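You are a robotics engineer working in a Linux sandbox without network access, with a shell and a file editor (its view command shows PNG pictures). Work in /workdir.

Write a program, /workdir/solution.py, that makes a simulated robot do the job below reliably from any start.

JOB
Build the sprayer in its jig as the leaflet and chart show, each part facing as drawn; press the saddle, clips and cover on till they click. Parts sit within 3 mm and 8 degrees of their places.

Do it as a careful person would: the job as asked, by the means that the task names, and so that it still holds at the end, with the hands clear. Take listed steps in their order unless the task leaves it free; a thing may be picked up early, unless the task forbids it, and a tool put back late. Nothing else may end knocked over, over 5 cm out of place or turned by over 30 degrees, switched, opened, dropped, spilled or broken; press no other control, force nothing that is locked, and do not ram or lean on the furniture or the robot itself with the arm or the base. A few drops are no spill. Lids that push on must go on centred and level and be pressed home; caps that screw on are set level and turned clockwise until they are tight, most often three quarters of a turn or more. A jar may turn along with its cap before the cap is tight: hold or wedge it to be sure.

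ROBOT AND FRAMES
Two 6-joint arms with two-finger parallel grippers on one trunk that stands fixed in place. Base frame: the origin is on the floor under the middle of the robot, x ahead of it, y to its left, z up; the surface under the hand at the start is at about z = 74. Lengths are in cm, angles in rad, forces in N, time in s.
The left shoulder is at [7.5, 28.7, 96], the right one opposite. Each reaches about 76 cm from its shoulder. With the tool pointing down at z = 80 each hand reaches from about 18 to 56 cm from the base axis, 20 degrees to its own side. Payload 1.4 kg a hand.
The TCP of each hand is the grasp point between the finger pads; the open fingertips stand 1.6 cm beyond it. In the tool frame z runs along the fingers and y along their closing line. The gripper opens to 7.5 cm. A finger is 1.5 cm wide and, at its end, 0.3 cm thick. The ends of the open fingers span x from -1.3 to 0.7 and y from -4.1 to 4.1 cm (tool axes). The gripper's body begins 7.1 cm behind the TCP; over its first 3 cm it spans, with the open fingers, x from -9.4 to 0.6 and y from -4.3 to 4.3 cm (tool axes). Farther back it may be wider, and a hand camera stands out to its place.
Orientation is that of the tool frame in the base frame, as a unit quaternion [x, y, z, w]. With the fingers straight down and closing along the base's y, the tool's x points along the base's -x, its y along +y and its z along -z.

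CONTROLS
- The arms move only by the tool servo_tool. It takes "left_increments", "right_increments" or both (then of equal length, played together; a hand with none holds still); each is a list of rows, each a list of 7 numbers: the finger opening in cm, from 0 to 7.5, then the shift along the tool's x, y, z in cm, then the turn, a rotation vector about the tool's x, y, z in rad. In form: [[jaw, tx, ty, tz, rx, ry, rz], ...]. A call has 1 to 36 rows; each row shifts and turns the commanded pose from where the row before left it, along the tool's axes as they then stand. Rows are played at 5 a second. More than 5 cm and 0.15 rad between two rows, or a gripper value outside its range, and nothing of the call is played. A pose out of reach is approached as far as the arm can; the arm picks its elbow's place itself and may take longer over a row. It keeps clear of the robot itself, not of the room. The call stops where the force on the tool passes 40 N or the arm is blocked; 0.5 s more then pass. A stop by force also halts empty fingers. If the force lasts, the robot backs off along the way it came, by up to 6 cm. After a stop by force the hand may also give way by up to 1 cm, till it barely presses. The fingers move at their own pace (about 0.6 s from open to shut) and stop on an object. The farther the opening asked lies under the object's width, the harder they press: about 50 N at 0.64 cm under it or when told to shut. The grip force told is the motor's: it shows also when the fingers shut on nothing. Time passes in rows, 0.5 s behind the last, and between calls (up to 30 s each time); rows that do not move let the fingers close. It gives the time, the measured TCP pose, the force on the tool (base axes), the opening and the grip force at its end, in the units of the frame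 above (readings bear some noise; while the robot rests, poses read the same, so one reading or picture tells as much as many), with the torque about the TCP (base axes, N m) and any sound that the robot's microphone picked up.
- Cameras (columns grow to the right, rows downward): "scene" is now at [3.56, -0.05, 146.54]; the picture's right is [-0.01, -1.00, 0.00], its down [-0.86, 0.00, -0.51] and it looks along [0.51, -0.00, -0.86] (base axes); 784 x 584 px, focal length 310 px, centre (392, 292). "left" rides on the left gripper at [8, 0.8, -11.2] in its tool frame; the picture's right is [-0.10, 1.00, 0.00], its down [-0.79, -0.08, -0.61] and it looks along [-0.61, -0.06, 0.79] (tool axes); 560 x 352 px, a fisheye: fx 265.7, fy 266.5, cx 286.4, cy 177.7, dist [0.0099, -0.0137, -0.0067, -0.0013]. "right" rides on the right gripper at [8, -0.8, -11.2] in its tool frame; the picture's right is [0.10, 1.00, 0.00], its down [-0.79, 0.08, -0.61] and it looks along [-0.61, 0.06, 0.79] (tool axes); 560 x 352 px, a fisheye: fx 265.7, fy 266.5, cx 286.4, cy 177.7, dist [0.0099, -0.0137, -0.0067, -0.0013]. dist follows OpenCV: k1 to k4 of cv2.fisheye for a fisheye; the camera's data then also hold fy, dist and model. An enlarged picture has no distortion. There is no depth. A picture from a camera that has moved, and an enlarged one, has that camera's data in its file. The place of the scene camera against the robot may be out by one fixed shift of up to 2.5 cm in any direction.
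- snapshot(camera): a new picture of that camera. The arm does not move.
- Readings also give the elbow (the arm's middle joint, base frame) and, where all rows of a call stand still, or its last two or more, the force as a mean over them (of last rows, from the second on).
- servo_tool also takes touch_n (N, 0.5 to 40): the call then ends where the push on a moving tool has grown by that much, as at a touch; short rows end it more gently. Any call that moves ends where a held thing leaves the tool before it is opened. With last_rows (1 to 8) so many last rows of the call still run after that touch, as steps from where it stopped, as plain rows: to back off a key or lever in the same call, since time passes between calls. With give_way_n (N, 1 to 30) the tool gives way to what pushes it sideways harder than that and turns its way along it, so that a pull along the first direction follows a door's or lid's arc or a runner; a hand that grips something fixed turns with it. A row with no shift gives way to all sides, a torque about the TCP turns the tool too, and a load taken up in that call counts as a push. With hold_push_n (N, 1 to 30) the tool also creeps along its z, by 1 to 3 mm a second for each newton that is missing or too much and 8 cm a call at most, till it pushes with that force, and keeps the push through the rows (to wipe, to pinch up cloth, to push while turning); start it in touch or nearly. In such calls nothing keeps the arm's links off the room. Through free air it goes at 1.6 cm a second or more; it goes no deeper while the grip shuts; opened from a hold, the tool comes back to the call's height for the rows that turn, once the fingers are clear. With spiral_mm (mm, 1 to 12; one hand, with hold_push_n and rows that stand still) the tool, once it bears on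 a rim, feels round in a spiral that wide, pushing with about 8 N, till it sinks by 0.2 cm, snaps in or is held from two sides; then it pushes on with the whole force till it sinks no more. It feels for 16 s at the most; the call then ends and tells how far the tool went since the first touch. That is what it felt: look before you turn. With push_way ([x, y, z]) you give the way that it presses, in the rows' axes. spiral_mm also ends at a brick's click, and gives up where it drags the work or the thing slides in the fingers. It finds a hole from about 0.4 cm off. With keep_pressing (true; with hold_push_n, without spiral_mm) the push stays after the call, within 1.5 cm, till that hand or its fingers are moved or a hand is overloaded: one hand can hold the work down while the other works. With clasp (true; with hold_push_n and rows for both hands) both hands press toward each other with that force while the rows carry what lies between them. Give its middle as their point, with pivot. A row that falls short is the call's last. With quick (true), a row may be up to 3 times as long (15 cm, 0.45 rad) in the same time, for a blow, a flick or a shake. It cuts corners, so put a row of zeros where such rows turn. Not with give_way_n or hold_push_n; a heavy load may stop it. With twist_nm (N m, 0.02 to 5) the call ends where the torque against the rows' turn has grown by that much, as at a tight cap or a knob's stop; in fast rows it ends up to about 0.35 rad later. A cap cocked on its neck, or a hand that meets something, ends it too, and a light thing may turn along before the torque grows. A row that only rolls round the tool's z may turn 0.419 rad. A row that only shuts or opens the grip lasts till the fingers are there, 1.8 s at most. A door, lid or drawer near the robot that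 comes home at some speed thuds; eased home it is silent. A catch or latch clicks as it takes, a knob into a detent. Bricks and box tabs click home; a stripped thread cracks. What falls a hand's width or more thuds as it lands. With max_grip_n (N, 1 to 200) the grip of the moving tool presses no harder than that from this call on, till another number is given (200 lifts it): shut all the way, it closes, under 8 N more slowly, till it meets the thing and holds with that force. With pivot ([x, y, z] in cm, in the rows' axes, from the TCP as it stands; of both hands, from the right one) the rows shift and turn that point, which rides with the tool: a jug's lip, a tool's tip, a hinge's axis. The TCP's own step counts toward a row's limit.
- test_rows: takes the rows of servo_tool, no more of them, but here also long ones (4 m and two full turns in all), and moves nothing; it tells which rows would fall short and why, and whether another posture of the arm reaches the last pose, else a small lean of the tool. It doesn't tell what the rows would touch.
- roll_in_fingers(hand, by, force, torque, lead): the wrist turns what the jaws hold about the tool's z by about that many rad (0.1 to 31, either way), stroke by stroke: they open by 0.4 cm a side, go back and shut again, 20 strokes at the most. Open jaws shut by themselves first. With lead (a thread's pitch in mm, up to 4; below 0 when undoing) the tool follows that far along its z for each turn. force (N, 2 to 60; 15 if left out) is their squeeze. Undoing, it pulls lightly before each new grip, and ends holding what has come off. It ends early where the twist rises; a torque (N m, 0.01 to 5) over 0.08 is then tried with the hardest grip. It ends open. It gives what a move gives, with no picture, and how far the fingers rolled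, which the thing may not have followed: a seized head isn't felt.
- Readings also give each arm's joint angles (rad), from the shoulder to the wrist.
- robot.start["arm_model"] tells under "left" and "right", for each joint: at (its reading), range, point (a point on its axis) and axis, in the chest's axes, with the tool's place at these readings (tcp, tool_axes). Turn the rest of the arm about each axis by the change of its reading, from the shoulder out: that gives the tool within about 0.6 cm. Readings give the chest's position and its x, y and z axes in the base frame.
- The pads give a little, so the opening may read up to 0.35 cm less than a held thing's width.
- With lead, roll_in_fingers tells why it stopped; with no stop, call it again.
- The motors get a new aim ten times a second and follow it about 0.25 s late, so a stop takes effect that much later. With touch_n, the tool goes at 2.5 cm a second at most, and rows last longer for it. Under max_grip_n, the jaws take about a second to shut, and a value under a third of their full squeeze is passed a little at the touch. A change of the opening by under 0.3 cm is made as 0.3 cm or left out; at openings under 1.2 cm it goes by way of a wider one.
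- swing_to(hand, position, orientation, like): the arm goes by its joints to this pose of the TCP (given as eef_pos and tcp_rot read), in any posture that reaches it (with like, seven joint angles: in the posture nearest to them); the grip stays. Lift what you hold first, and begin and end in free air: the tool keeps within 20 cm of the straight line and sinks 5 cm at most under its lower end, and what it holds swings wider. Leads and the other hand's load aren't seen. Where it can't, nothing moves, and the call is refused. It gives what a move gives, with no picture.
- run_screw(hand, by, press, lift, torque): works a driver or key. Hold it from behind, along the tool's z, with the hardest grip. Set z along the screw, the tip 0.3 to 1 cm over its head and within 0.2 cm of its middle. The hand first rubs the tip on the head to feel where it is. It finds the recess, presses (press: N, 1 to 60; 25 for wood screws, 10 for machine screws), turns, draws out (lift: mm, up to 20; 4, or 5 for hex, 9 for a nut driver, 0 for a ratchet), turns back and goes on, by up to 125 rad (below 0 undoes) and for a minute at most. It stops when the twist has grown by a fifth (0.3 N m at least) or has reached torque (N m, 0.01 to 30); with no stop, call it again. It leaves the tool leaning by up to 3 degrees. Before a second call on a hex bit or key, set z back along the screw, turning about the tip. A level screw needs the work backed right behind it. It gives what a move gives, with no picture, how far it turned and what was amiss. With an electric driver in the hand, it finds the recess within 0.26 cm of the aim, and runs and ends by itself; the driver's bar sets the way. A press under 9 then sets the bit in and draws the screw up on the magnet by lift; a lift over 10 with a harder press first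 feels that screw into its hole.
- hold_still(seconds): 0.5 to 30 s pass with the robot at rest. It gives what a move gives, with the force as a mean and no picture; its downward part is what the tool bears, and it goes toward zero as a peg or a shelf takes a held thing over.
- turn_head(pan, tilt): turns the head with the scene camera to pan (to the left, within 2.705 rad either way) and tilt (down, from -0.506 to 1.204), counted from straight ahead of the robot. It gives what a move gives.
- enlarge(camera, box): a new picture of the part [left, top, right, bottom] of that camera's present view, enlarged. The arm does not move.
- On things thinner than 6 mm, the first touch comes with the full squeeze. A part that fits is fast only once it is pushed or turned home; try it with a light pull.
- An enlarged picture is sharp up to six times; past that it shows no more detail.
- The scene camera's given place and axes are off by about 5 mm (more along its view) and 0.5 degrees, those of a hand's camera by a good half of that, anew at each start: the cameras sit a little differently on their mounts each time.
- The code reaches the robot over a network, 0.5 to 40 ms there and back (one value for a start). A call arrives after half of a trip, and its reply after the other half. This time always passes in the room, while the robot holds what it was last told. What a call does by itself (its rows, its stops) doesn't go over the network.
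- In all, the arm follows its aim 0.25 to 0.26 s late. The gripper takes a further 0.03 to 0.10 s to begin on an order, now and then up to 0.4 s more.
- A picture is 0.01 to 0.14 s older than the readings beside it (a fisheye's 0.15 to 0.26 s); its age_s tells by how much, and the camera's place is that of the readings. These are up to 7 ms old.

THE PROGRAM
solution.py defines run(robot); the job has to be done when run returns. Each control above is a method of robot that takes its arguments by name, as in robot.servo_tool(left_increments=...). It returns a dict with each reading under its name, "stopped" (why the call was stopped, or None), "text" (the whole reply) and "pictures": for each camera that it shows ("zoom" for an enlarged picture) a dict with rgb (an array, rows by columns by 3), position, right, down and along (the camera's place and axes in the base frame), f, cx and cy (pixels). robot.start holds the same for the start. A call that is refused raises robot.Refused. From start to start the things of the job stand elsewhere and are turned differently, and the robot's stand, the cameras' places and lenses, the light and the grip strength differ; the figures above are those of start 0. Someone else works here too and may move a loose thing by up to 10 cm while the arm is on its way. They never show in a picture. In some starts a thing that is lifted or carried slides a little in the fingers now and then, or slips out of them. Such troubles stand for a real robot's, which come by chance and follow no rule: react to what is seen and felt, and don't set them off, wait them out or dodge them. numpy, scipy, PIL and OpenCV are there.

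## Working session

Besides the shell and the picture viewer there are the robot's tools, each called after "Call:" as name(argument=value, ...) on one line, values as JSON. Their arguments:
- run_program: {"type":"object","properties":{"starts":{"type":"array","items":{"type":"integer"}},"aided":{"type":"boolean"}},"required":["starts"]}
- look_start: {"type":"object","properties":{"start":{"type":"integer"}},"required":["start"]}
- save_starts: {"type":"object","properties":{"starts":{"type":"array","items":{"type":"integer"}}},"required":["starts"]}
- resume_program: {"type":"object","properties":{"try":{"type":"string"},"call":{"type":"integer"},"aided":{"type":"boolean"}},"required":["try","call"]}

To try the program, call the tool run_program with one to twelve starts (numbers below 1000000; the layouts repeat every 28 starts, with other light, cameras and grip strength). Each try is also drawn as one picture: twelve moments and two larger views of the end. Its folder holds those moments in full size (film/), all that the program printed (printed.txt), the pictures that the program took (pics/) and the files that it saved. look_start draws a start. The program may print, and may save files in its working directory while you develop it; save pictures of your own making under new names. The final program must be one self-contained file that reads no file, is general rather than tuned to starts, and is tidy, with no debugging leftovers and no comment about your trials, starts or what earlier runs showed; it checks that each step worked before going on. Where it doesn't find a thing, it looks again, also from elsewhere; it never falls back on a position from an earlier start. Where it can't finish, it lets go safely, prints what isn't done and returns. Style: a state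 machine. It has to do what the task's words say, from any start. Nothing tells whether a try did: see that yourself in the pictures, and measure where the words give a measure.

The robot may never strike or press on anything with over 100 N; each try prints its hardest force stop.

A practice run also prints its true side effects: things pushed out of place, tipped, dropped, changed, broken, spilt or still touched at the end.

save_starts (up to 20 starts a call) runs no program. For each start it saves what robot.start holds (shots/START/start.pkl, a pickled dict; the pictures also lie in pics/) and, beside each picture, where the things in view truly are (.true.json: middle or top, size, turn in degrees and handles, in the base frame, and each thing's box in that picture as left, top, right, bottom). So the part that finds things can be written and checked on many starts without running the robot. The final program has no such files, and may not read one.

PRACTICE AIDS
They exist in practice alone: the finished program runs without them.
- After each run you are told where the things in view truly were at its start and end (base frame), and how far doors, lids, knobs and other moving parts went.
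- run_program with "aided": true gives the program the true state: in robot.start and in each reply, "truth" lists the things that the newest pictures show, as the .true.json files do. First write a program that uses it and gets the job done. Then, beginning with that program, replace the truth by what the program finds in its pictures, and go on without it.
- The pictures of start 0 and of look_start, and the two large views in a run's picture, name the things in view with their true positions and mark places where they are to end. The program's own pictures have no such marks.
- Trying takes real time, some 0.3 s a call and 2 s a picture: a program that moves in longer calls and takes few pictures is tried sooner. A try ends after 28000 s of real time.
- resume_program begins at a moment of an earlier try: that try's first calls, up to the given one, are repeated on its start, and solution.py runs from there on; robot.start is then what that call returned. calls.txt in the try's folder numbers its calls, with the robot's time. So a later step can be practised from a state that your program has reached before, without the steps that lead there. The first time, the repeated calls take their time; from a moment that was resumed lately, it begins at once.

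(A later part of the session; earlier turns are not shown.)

```bash
cd /workdir; ls -la src dev; wc -l src/*; cat src/a_math.py src/b_solid.py
```

```text
dev:
total 136
drwxr-xr-x 2 agent agent 4096 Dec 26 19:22 .
drwxr-xr-x 8 agent agent 4096 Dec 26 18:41 ..
-rw-r--r-- 1 agent agent 1012 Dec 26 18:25 e1.py
-rw-r--r-- 1 agent agent 2033 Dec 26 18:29 e2.py
-rw-r--r-- 1 agent agent 1260 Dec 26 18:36 e3.py
-rw-r--r-- 1 agent agent  449 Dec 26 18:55 e4.py
-rw-r--r-- 1 agent agent 1677 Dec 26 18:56 e5.py
-rw-r--r-- 1 agent agent  941 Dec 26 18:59 e6.py
-rw-r--r-- 1 agent agent 2072 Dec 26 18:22 kin.py
-rw-r--r-- 1 agent agent 1071 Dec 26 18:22 kin0.py
-rw-r--r-- 1 agent agent 4303 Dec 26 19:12 lib.py
-rw-r--r-- 1 agent agent 1915 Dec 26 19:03 m_cover.py
-rw-r--r-- 1 agent agent  892 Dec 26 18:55 m_fing.py
-rw-r--r-- 1 agent agent 2702 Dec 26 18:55 m_jig.py
-rw-r--r-- 1 agent agent 4660 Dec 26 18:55 m_parts.py
-rw-r--r-- 1 agent agent 4719 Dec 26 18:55 m_shell.py
-rwxr-xr-x 1 agent agent   99 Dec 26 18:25 mk.sh
-rwxr-xr-x 1 agent agent   98 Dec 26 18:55 mkx.sh
-rw-r--r-- 1 agent agent  953 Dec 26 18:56 rec.py
-rw-r--r-- 1 agent agent  840 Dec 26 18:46 t.py
-rw-r--r-- 1 agent agent 1199 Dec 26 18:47 t2.py
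-rw-r--r-- 1 agent agent 1901 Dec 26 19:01 t_cal.py
-rw-r--r-- 1 agent agent 1501 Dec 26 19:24 t_find.py
-rw-r--r-- 1 agent agent 1405 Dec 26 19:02 t_fing.py
-rw-r--r-- 1 agent agent 1620 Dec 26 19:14 t_hue.py
-rw-r--r-- 1 agent agent  987 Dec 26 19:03 t_kit.py
-rw-r--r-- 1 agent agent  639 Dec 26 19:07 t_m.py
-rw-r--r-- 1 agent agent 2659 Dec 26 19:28 t_plan.py
-rw-r--r-- 1 agent agent 1690 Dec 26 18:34 util.py
-rw-r--r-- 1 agent agent 2766 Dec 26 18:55 x2.py
-rw-r--r-- 1 agent agent 3736 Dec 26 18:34 xlib.py

src:
total 100
drwxr-xr-x 2 agent agent  4096 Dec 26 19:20 .
drwxr-xr-x 8 agent agent  4096 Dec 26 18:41 ..
-rw-r--r-- 1 agent agent  3312 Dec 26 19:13 a_math.py
-rw-r--r-- 1 agent agent  5544 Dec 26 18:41 b_solid.py
-rw-r--r-- 1 agent agent 14506 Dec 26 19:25 c_fit.py
-rw-r--r-- 1 agent agent  2533 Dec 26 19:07 d_arm.py
-rw-r--r-- 1 agent agent 20330 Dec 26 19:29 e_models.py
-rw-r--r-- 1 agent agent 13412 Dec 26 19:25 f_finder.py
-rw-r--r-- 1 agent agent  5940 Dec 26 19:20 g_bench.py
-rw-r--r-- 1 agent agent 15930 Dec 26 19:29 h_plan.py
  123 src/a_math.py
  123 src/b_solid.py
  288 src/c_fit.py
   57 src/d_arm.py
  356 src/e_models.py
  251 src/f_finder.py
  124 src/g_bench.py
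  296 src/h_plan.py
 1618 total
"""Builds the mist sprayer in its jig with two arms.

The parts, the jig and the grippers are described by small solid models. Every pose is
measured by fitting these models to the edges in the cameras' pictures. A state machine
takes the leaflet's steps in order: find, plan, pick, (turn over), seat, press, check.
Lengths are in cm, angles in rad, forces in N.
"""
import functools
import itertools
import math
from collections import namedtuple

import cv2
import numpy as np
from scipy.spatial.transform import Rotation

# ---------------------------------------------------------------- rigid motions

EX, EY, EZ = np.eye(3)
DEG = math.pi / 180


def pose(rot=np.eye(3), at=(0, 0, 0)):
    """A 4 x 4 rigid motion, or a stack of them."""
    rot, at = np.asarray(rot), np.asarray(at)
    T = np.zeros(np.broadcast_shapes(rot.shape[:-2], at.shape[:-1]) + (4, 4))
    T[..., :3, :3], T[..., :3, 3], T[..., 3, 3] = rot, at, 1
    return T


def inv(T):
    back = np.swapaxes(T[..., :3, :3], -1, -2)
    return pose(back, -(back @ T[..., :3, 3:])[..., 0])


def apply(T, points):
    """Points moved by a pose; a stack of poses gives a stack of point sets."""
    points = np.asarray(points)
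    at = T[..., None, :3, 3] if T.ndim > 2 and points.ndim > 1 else T[..., :3, 3]
    return points @ np.swapaxes(T[..., :3, :3], -1, -2) + at


def shifted(T, by):
    return pose(T[..., :3, :3], T[..., :3, 3] + by)


def norm(v):
    return float(np.linalg.norm(v))


def unit(v):
    v = np.asarray(v, float)
    return v / (np.linalg.norm(v, axis=-1, keepdims=True) + 1e-12)


def spin(axis, angle):
    """Rotation about the axis with this number, for one angle or an array of them."""
    i, j = (axis + 1) % 3, (axis + 2) % 3
    rot = np.zeros(np.shape(angle) + (3, 3))
    rot[..., axis, axis] = 1
    rot[..., i, i] = rot[..., j, j] = np.cos(angle)
    rot[..., j, i] = np.sin(angle)
    rot[..., i, j] = -rot[..., j, i]
    return rot


def rx(angle):
    return spin(0, angle)


def ry(angle):
    return spin(1, angle)


def rz(angle):
    return spin(2, angle)


def turn(vector):
    return cv2.Rodrigues(np.asarray(vector, float))[0]


def rotvec(rot):
    return Rotation.from_matrix(rot[:3, :3]).as_rotvec()


def angle_between(a, b):
    return math.acos(max(-1.0, min(1.0, float(unit(a) @ unit(b)))))


def aligning(a, b):
    """The smallest rotation that takes direction a to direction b."""
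    axis = np.cross(a, b)
    if norm(axis) < 1e-9:
        axis = np.cross(a, EX if abs(unit(a)[0]) < 0.9 else EY)
    return turn(unit(axis) * angle_between(a, b))


def moved(T, twist, pivot):
    """T after a turn twist[3:] about the pivot and a shift twist[:3]."""
    rot = turn(twist[3:])
    return pose(rot, pivot - rot @ pivot + twist[:3]) @ T


def twist_between(A, B, pivot):
    """The twist about the pivot that moves A to B."""
    D = B @ inv(A)
    return np.r_[apply(D, pivot) - pivot, rotvec(D)]


def blend(A, B, f):
    return moved(A, f * twist_between(A, B, A[:3, 3]), A[:3, 3])


def spread(shift, rot, axes=None):
    """Information matrix of a pose known to within these standard deviations."""
    info = np.diag(1 / np.r_[np.ones(3) * shift, np.ones(3) * rot] ** 2)
    if axes is None:
        return info
    B = np.kron(np.eye(2), axes[:3, :3])
    return B @ info @ B.T


# ---------------------------------------------------------------- solids

PAINTS = ['any', 'grey', 'silver', 'white', 'cream', 'black', 'red', 'orange', 'brass', 'yellow',
          'green', 'teal', 'blue', 'navy', 'purple', 'table', 'hand']
PAINT = {name: i for i, name in enumerate(PAINTS)}


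class Piece:
    """A convex solid between two rings of corners; its edges are rounded by bevel."""

    def __init__(self, ring0, ring1, paint, bevel=0.0, sharp=True):
        a, b = np.asarray(ring0, float), np.asarray(ring1, float)
        n = len(a)
        self.corners = np.vstack([a, b])
        self.paint, self.bevel, self.sharp = PAINT[paint], bevel, sharp
        self.middle = self.corners.mean(0)
        self.radius = np.linalg.norm(self.corners - self.middle, axis=1).max()
        i = np.arange(n)
        j = (i + 1) % n
        caps = [np.cross(r - r.mean(0), r[j] - r.mean(0)).sum(0) for r in (a, b)]
        normals = unit(np.vstack([np.cross(b[j] - a, b - a[j]), caps]))
        on_face = np.vstack([(a + a[j] + b + b[j]) / 4, a.mean(0), b.mean(0)])
        normals *= np.sign(((on_face - self.middle) * normals).sum(1))[:, None]
        self.normals, self.offsets = normals, (on_face * normals).sum(1)
        self.ends = np.r_[np.c_[i, j], np.c_[i, j] + n, np.c_[i, i + n]]
        self.faces = np.r_[np.c_[i, np.full(n, n)], np.c_[i, np.full(n, n + 1)], np.c_[i, (i - 1) % n]]


def ring(outline, axis, level):
    outline = np.asarray(outline, float)
    return np.insert(outline, axis, level, axis=1)


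def prism(outline, axis, lo, hi, paint, bevel=0.0, sharp=True):
    """The outline, given in the two other coordinates, drawn out along an axis."""
    return Piece(ring(outline, axis, lo), ring(outline, axis, hi), paint, bevel, sharp)


def rectangle(u, v):
    return [(u[0], v[0]), (u[1], v[0]), (u[1], v[1]), (u[0], v[1])]


def box(x, y, z, paint, bevel=0.0, sharp=True):
    return prism(rectangle(x, y), 2, z[0], z[1], paint, bevel, sharp)


def circle(radius, at=(0, 0), sides=24):
    a = (np.arange(sides) + 0.5) * 2 * np.pi / sides
    return np.c_[np.cos(a), np.sin(a)] * radius * (1 + 3.3 / sides ** 2) + at


def rod(radius, axis, lo, hi, paint, at=(0, 0), bevel=0.0, sides=24):
    return prism(circle(radius, at, sides), axis, lo, hi, paint, bevel)


def about(middle, half):
    return middle - half, middle + half


class Solid:
    """A rigid set of convex pieces."""

    def __init__(self, pieces):
        self.pieces = pieces
        self.corners = np.vstack([p.corners for p in pieces])
        self.lo, self.hi = self.corners.min(0), self.corners.max(0)
        self.middle = (self.lo + self.hi) / 2
        self.radius = np.linalg.norm(self.corners - self.middle, axis=1).max()
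        self.middles = np.array([p.middle for p in pieces])
        self.radii = np.array([p.radius for p in pieces])
        self.paints = np.array([p.paint for p in pieces])
        self.piece_lo = np.array([p.corners.min(0) for p in pieces])
        self.piece_hi = np.array([p.corners.max(0) for p in pieces])
        self.edges = np.vstack([p.corners[p.ends] for p in pieces])
        self.edge_normals = np.vstack([p.normals[p.faces] for p in pieces])
        self.edge_piece = np.concatenate([np.full(len(p.ends), i) for i, p in enumerate(pieces)])
        self.edge_bevel = np.array([p.bevel for p in pieces])[self.edge_piece]
        self.edge_sharp = np.array([p.sharp for p in pieces])[self.edge_piece]
        self.edge_smooth = (self.edge_normals[:, 0] * self.edge_normals[:, 1]).sum(1) > 0.85

    def cast(self, T, origin, rays, hits):
        """Lowers hits (distance, paint, normal) where unit rays meet this solid sooner."""
        o = apply(inv(T), origin)
        local = rays @ T[:3, :3]
        to = self.middles - o
        reach = np.sqrt(np.maximum((to ** 2).sum(1) - self.radii ** 2, 0))
        reach[reach == 0] = -1e9
        near = to @ local.T > reach[:, None]
        for k in np.flatnonzero(near.any(1)):
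            piece, rows = self.pieces[k], np.flatnonzero(near[k])
            slope = local[rows] @ piece.normals.T
            t = (piece.offsets - piece.normals @ o) / np.where(np.abs(slope) < 1e-12, 1e-12, slope)
            entering = np.where(slope < 0, t, -1e9)
            enter, leave = entering.max(1), np.where(slope >= 0, t, 1e9).min(1)
            met = (enter < leave) & (enter > 0) & (enter < hits[0][rows])
            rows = rows[met]
            hits[0][rows], hits[1][rows] = enter[met], piece.paint
            hits[2][rows] = piece.normals[entering[met].argmax(1)] @ T[:3, :3].T

    def clearance(self, points, cap):
        """Distance of local points from this solid, negative inside, at most cap."""
        out = np.full(len(points), float(cap))
        rows = np.flatnonzero(((points > self.lo - cap) & (points < self.hi + cap)).all(1))
        if not len(rows):
            return out
        points = points[rows]
        near = ((self.piece_hi > points.min(0) - cap) & (self.piece_lo < points.max(0) + cap)).all(1)
        best = out[rows]
        for k in np.flatnonzero(near):
            piece = self.pieces[k]
            best = np.minimum(best, (points @ piece.normals.T - piece.offsets).max(1))
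        out[rows] = best
        return out


def cast(things, origin, rays):
    """Distance, paint and normal of what each ray meets first among (solid, pose) pairs."""
    hits = np.full(len(rays), 1e6), np.zeros(len(rays), int), np.zeros((len(rays), 3))
    for solid, T in things:
        solid.cast(T, origin, rays, hits)
    return hits
```

```bash
cd /workdir; cat src/c_fit.py src/d_arm.py
```

```text
# ---------------------------------------------------------------- pictures and model fitting

# Colour of each paint as (log red/green, log blue/green) once grey is balanced, and its tolerance.
HUES = {'red': (1.05, -0.04, 0.28), 'orange': (0.47, -1.0, 0.24), 'brass': (0.23, -0.98, 0.22),
        'yellow': (0.2, -1.1, 0.2), 'green': (-0.6, -0.47, 0.28), 'teal': (-1.0, 0.03, 0.28),
        'blue': (-0.46, 0.52, 0.24), 'navy': (-0.17, 0.5, 0.2), 'purple': (0.25, 0.59, 0.24),
        'table': (-0.24, 0.29, 0.26)}

# Range of brightness of the paints that have no colour.
SHADES = {'black': (-1, 0.38), 'hand': (-1, 0.46), 'grey': (0.1, 9), 'silver': (0.05, 9), 'cream': (0.2, 9),
          'white': (0.23, 9)}


def chroma(colours):
    c = np.log(np.maximum(colours, 0) + 0.025)
    return c[..., 0] - c[..., 1], c[..., 2] - c[..., 1]


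def likeness(colours, paint):
    """How well balanced colours, scaled to a table brightness of 0.3, fit a paint (0 to 1)."""
    name = PAINTS[paint]
    u, v = chroma(colours)
    strength = np.hypot(u, v)
    if name in HUES:
        u0, v0, tolerance = HUES[name]
        off = np.arctan2(u * v0 - v * u0, u * u0 + v * v0)
        share = strength / math.hypot(u0, v0)
        return np.exp(-0.5 * (off / tolerance) ** 2) * np.clip((share - 0.2) / 0.25, 0, 1)
    if name == 'any':
        return np.ones(u.shape, np.float32)
    light = colours.mean(-1)
    plain = np.exp(-0.5 * (strength / {'silver': 0.45, 'cream': 0.28}.get(name, 0.21)) ** 2)
    low, high = SHADES[name]
    return plain * np.clip(np.minimum(light - low, high - light) / 0.13, 0, 1)


def balance(raw):
    """The gain that makes the grey things among these colours grey, and the table 0.3 bright."""
    colours = raw.reshape(-1, 3) / np.float32(255)
    u, v = chroma(colours)
    light = colours.mean(1)
    plain = (np.hypot(u, v) < 0.2) & (light > 0.3) & (light < 0.9)
    table = (v - u > 0.35) & (v - u < 0.95) & (np.abs(u + v) < 0.25)
    tint, levels = np.ones(3), [(0.0, 0.03)]
    if plain.mean() > 0.04:
        tint = np.median(light[plain, None] / colours[plain], 0)
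        levels.append((math.log(0.55 / np.median(light[plain])), 0.3 * plain.mean()))
    if table.mean() > 0.04:
        levels.append((math.log(0.3 / np.median(light[table])), table.mean()))
    values, weights = zip(*levels)
    return tint * math.exp(np.average(values, weights=weights))


class View:
    """An undistorted picture, its camera's pose and the gain that balances its colours."""

    def __init__(self, raw, T, f, centre, gain=1.0):
        self.raw, self.T, self.f, self.centre, self.gain = raw, T, f, centre, gain
        self.size = np.array(raw.shape[1::-1])
        self.blurred = {}
        self.others = []

    @classmethod
    def of(cls, picture):
        u, _, v = np.linalg.svd(np.stack([picture[k] for k in ('right', 'down', 'along')], 1))
        return cls(picture['rgb'], pose(u @ v, picture['position']), picture['f'],
                   np.array([picture['cx'], picture['cy']]) - 0.5, balance(picture['rgb'][::6, ::6]))

    def cut(self, low, side, shrink=1.0):
        """The box of these sides, from this pixel on, as a view of its own."""
        side = np.ceil(np.broadcast_to(side, 2)).astype(int)
        size = np.round(side * shrink).astype(int)
        patch = cv2.getRectSubPix(self.raw, tuple(side.tolist()), tuple((low + (side - 1) / 2).tolist()))
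        view = View(cv2.resize(patch, tuple(size.tolist()), interpolation=cv2.INTER_AREA), self.T,
                    self.f * size[0] / side[0], (self.centre - low + 0.5) * size / side - 0.5, self.gain)
        view.others = self.others
        return view

    def around(self, point, radius, pixels=None):
        """What lies within a radius of a point, shrunk to so many pixels a side."""
        half = math.ceil(radius * self.scale(point))
        return self.cut(np.round(self.project(point)) - half, 2 * half, pixels / (2 * half) if pixels else 1.0)

    def whole(self, scale):
        """The whole view, shrunk to so many pixels for a cm of the table."""
        return self.cut(np.zeros(2), self.size, min(1.0, scale / self.scale(self.on_level(self.size / 2, TABLE_Z))))

    def smooth(self, sigma):
        if sigma not in self.blurred:
            colours = self.raw.astype(np.float32) * (np.float32(self.gain) / 255)
            self.blurred[sigma] = cv2.GaussianBlur(colours, (0, 0), sigma)
        return self.blurred[sigma]

    def pixels(self):
        return np.stack(np.meshgrid(np.arange(self.size[0]), np.arange(self.size[1])), -1)

    def project(self, points):
        c = apply(inv(self.T), points)
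        return self.centre + self.f * c[..., :2] / np.maximum(c[..., 2:], 1e-3)

    def rays(self, pixels):
        d = (np.asarray(pixels, float) - self.centre) / self.f
        return unit(np.concatenate([d, np.ones(d.shape[:-1] + (1,))], -1)) @ self.T[:3, :3].T

    def on_level(self, pixels, z):
        rays, eye = self.rays(pixels), self.T[:3, 3]
        return eye + rays * ((z - eye[2]) / rays[..., 2:])

    def scale(self, point):
        """Pixels per cm at a point."""
        return self.f / max(1.0, (point - self.T[:3, 3]) @ self.T[:3, 2])

    def shows(self, pixels, margin=3):
        return ((pixels > margin) & (pixels < self.size - 1 - margin)).all(-1)

    def colours(self, pixels, sigma=0.6):
        flat = pixels.reshape(len(pixels), -1, 2).astype(np.float32)
        out = cv2.remap(self.smooth(sigma), flat[..., 0], flat[..., 1], cv2.INTER_LINEAR,
                        borderMode=cv2.BORDER_REPLICATE)
        return out.reshape(pixels.shape[:-1] + (3,))


Edges = namedtuple('Edges', 'points pixels normals paints contrast weights index along')


def visible_edges(solid, T, view, step=5.0, most=900):
    """Points on the solid's edges that the view should show, with what lies on both sides."""
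    eye = view.T[:3, 3]
    ends, normals = apply(T, solid.edges), solid.edge_normals @ T[:3, :3].T
    facing = (normals * (eye - ends.mean(1))[:, None]).sum(2) > 0
    outline = facing[:, 0] ^ facing[:, 1]
    ahead = ((ends - eye) @ view.T[:3, 2] > 1.5).all(1)
    flat = view.project(ends)
    inside = ((flat.max(1) > 0) & (flat.min(1) < view.size)).all(1)
    crease = facing.all(1) & ~solid.edge_smooth & (solid.edge_bevel < 0.12)
    index = np.flatnonzero((outline | crease) & ahead & inside & solid.edge_sharp)
    length = np.minimum(np.linalg.norm(flat[index, 1] - flat[index, 0], axis=1), 900)
    step = max(step, length.sum() / (3 * most))
    counts = np.diff(np.floor(np.r_[0, np.cumsum(length / step)]).astype(int))
    first = np.repeat(np.cumsum(counts) - counts, counts)
    along = (np.arange(counts.sum()) - first + 0.5) / np.repeat(counts, counts)
    index = np.repeat(index, counts)
    run = ends[index, 1] - ends[index, 0]
    sharp = ends[index, 0] + along[:, None] * run
    pixels = view.project(sharp)
    tangent = unit(view.project(sharp + 0.01 * unit(run)) - pixels)
    across = np.c_[tangent[:, 1], -tangent[:, 0]]
    pair = normals[index]
    outward = unit(np.cross(run, sharp - eye))
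    outward *= np.where((outward * pair.sum(1)).sum(1) < 0, -1, 1)[:, None]
    outward = np.where(outline[index, None], outward, unit(pair.sum(1)))
    core = pair.sum(1) / np.maximum(1 + (pair[:, 0] * pair[:, 1]).sum(1), 0.3)[:, None]
    points = sharp + solid.edge_bevel[index, None] * (outward - core)
    rounded = solid.edge_bevel[index] / np.linalg.norm(run, axis=1)
    keep = view.shows(pixels) & ((np.minimum(along, 1 - along) > rounded) | (rounded > 0.15))
    rows = np.flatnonzero(keep)
    n = len(rows)
    probes = np.vstack([pixels[rows] + s * across[rows] for s in (0, -1.3, 1.3)])
    depth, paint, normal = cast([(solid, T)] + view.others, eye, view.rays(probes))
    depth, paint, normal = depth.reshape(3, n), paint.reshape(3, n), normal.reshape(3, n, 3)
    distance = np.linalg.norm(sharp[rows] - eye, axis=1)
    differs = (paint[1] != paint[2]) | ((normal[1] * normal[2]).sum(1) < 0.85) | (
        np.abs(depth[1] - depth[2]) > 0.7)
    hand = (paint[1:] == PAINT['hand']) & (depth[1:] < distance) & (solid.paints[0] != PAINT['hand'])
    seen = (depth[0] > distance - 0.04) & differs & ~hand.any(0)
    height = eye[2] + depth[1:] * view.rays(pixels[rows])[:, 2]
    contrast = normal[2, :, 2] - normal[1, :, 2] + np.clip(0.5 * (height[1] - height[0]), -0.6, 0.6)
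    contrast = np.where(paint[1] == paint[2], contrast, 0)
    weights = np.where(paint[1] == paint[2], np.clip(np.abs(contrast), 0.15, 0.8), 1.0)
    chosen = np.flatnonzero(seen)
    if len(chosen) > most:
        chosen = chosen[np.linspace(0, len(chosen) - 1, most).astype(int)]
    rows = rows[chosen]
    return Edges(points[rows], view.project(points[rows]), across[rows], paint[1:, chosen].T,
                 contrast[chosen], weights[chosen], index[rows], along[rows])


def edge_evidence(view, edges, reach):
    """Offsets across each edge point at which the picture has a fitting edge, and their strength."""
    stride = max(1.0, reach / 14)
    offsets = np.arange(-reach - 2 * stride, reach + 2.1 * stride, stride)
    tangent = np.c_[-edges.normals[:, 1], edges.normals[:, 0]]
    line = edges.pixels[:, None] + offsets[:, None] * edges.normals[:, None]
    sigma = 0.6 * round(stride)
    colours = sum(view.colours(line + s * tangent[:, None], sigma) for s in (-1.5, 0, 1.5)) / 3
    change = colours[:, 2:] - colours[:, :-2]
    slope = np.linalg.norm(change, axis=2)
    left, mid, right = slope[:, :-2], slope[:, 1:-1], slope[:, 2:]
    peak = (mid >= left) & (mid > right)
    places = offsets[2:-2] + stride * peak * 0.5 * (left - right) / np.minimum(left - 2 * mid + right, -1e-6)
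    floor = 0.025 + 0.09 * colours[:, 2:-2].mean(2)
    strength = peak * mid ** 2 / (mid ** 2 + floor ** 2)
    sides = colours[:, :-4], colours[:, 4:]
    for side in (0, 1):
        for paint in set(edges.paints[:, side]) - {PAINT['any']}:
            rows = np.flatnonzero(edges.paints[:, side] == paint)
            strength[rows] *= 0.1 + 0.9 * likeness(sides[side][rows], paint)
            if PAINTS[paint] in HUES or PAINTS[paint] == 'black':
                rows = rows[edges.paints[rows, 1 - side] == PAINT['any']]
                strength[rows] *= 1 - 0.7 * likeness(sides[1 - side][rows], paint)
    brighter = np.sign(change[:, 1:-1].sum(2))
    wrong = brighter * edges.contrast[:, None] < -0.25
    return places, np.where(wrong, 0.25, 1) * strength * view.shows(line[:, 2:-2], 1)


def edge_jacobian(view, edges, pivot):
    """Pixels that each edge point moves across its edge for a twist about the pivot."""
    c = apply(inv(view.T), edges.points)
    n = edges.normals
    pull = np.c_[n, -(n * c[:, :2]).sum(1) / c[:, 2]] * (view.f / c[:, 2:]) @ view.T[:3, :3].T
    return np.c_[pull, np.cross(edges.points - pivot, pull)]


def matched(places, strength, expected, sigma):
    """Soft choice among each point's candidates: the weight of the match and its offset."""
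    share = strength * np.exp(-0.5 * ((places - expected[:, None]) / sigma) ** 2)
    total = share.sum(1)
    return total / (total + 0.12), (share * places).sum(1) / (total + 1e-9), total


def best_shift(view, edges, reach):
    """The shift of the picture, within reach pixels, that lays most edge points on edges."""
    stride = max(1, round(reach / 22))
    rows = np.linspace(0, len(edges.pixels) - 1, min(350, len(edges.pixels))).astype(int)
    part = Edges(*(a[rows] for a in edges))
    grid = np.arange(-reach, reach + 0.1, stride)
    shifts = np.stack(np.meshgrid(grid, grid), -1).reshape(-1, 2)
    gap = 0.8 * stride + 0.8
    score = np.zeros(len(shifts))
    for paints in {tuple(p) for p in part.paints}:
        k = np.flatnonzero((part.paints == paints).all(1))
        at = part.pixels[k, None] + shifts
        a, b = (view.colours(at + s * part.normals[k, None], 0.6 * stride) for s in (-gap, gap))
        slope = ((a - b) ** 2).sum(2)
        fit = slope / (slope + (0.04 + 0.07 * (a + b).mean(2)) ** 2)
        fit *= (0.1 + 0.9 * likeness(a, paints[0])) * (0.1 + 0.9 * likeness(b, paints[1]))
        fit *= np.where(np.sign((b - a).sum(2)) * part.contrast[k, None] < -0.25, 0.25, 1)
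        score += part.weights[k] @ np.where(view.shows(at, 0), fit, 0.15)
    score *= 1 - 0.15 * (shifts ** 2).sum(1) / reach ** 2
    return shifts[score.argmax()]


Fit = namedtuple('Fit', 'T info score count')


def fit_pose(solid, T, views, info, reach=0.4, pivot=None, search=0.0, mean=None, most=900):
    """The solid's pose that best fits the views.

    info is the information matrix, about the pivot, of the expected pose (mean, else T).
    reach and search are how far, in cm, edges are looked for and the whole is shifted first.
    """
    mean = T if mean is None else mean
    pivot = apply(T, solid.middle) if pivot is None else pivot
    if search:
        view = views[0]
        edges = visible_edges(solid, T, view, most=most)
        if len(edges.pixels) > 8:
            scale = view.scale(edges.points.mean(0))
            shift = best_shift(view, edges, search * scale) / scale
            T = shifted(T, view.T[:3, :2] @ shift)
    total, score, count = info, 0.0, 0
    for span in (reach, reach / 2, reach / 4, 0):
        sets = []
        for view in views:
            edges = visible_edges(solid, T, view, most=most)
            if len(edges.pixels):
                pixels = max(3.0, span * view.scale(edges.points.mean(0)))
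                sets.append((edges.weights, edge_jacobian(view, edges, pivot), pixels,
                             *edge_evidence(view, edges, pixels)))
        if not sets:
            return Fit(T, info, 0.0, 0)
        off = twist_between(mean, T, pivot)
        twist = np.zeros(6)
        for share in (0.6, 0.5, 0.42, 0.35, 0.3, 0.27, 0.27):
            total, pull, hit, count = info.copy(), -info @ off, 0.0, 0.0
            for weights, J, pixels, places, strength in sets:
                sigma = max(0.8, share * pixels)
                sure, offset, _ = matched(places, strength, J @ twist, sigma)
                w = weights * sure / (4 * sigma ** 2) * min(1, 200 / len(J))
                total += J.T @ (w[:, None] * J)
                pull += J.T @ (w * offset)
                hit += weights @ np.minimum(1, 1.6 * matched(places, strength, J @ twist, 1.3)[2])
                count += weights.sum()
            twist = np.linalg.solve(total, pull)
        T, score = moved(T, twist, pivot), hit / count
    return Fit(T, total, score, count)


# ---------------------------------------------------------------- arm kinematics

SIDES = {'left': 1, 'right': -1}
DOWN = np.diag([-1.0, 1.0, -1.0])
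JOINT_LO = np.array([-2.583, -1.535, 0.035, -1.535, 0.035, -2.059])
JOINT_HI = np.array([3.019, 2.059, 3.054, 1.535, 3.106, 2.059])
UPPER_ARM, FOREARM, CRANK = 26.4, math.hypot(24.5, 6), math.atan2(6, 24.5)
LEAST_BEND = 0.12
WRIST_TO_TCP = np.array([-4.4, 0, -16.63])


def shoulder(side):
    return np.array([6, 30 * side, 96.0])


def chain(side, q):
    """The tool's pose, and a point on and the direction of each joint's axis."""
    q = np.asarray(q)
    rot = rz(-side * q[..., 0])
    points = [shoulder(side) + 0 * rot[..., 0], shoulder(side) + 2 * rot[..., 0]]
    axes = [-side * rot[..., 2]] + [rot[..., 1]] * 3
    for angle, link in ((q[..., 1], (0, 0, UPPER_ARM)), (q[..., 2] - np.pi / 2, (24.5, 0, 6)),
                        (q[..., 3] - np.pi / 2, (0, 0, -7.4))):
        rot = rot @ ry(angle)
        points.append(points[-1] + rot @ link)
    axes.append(side * rot[..., 0])
    rot = rot @ rx(side * (q[..., 4] - np.pi / 2)) @ rz(side * q[..., 5])
    T = pose(rot @ DOWN, points[-1] + rot @ WRIST_TO_TCP)
    return T, np.stack(points + points[-1:], -2), np.stack(axes + [side * rot[..., 2]], -2)


def forward(side, q):
    return chain(side, q)[0]


def jacobian(side, q, point):
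    """The twist about a point that each joint gives the tool."""
    _, points, axes = chain(side, q)
    return np.r_[np.cross(axes, point - points).T, axes.T]


def inverse(side, T):
    """Joint angles for a tool pose, and by how many cm the arm could reach farther."""
    rot = T[..., :3, :3] @ DOWN
    x, y, z = np.moveaxis(T[..., :3, 3] - rot @ WRIST_TO_TCP - shoulder(side), -1, 0)
    heading = np.arctan2(y, x)
    local = rz(-heading) @ rot
    pitch = np.arctan2(local[..., 0, 2], local[..., 2, 2])
    out, up = np.hypot(x, y) - 2 + 7.4 * np.sin(pitch), z + 7.4 * np.cos(pitch)
    span = np.hypot(out, up)
    bend = np.arccos(np.clip((span ** 2 - UPPER_ARM ** 2 - FOREARM ** 2) / (2 * UPPER_ARM * FOREARM),
                             -1, math.cos(LEAST_BEND)))
    lean = np.arctan2(out, up) - np.arctan2(FOREARM * np.sin(bend), UPPER_ARM + FOREARM * np.cos(bend))
    q = np.stack([-side * heading, lean, bend + CRANK, pitch + np.pi - lean - bend - CRANK,
                  np.pi / 2 - side * np.arcsin(np.clip(local[..., 1, 2], -1, 1)),
                  side * np.arctan2(local[..., 1, 0], local[..., 1, 1])], -1)
    return q, UPPER_ARM + FOREARM - span
```

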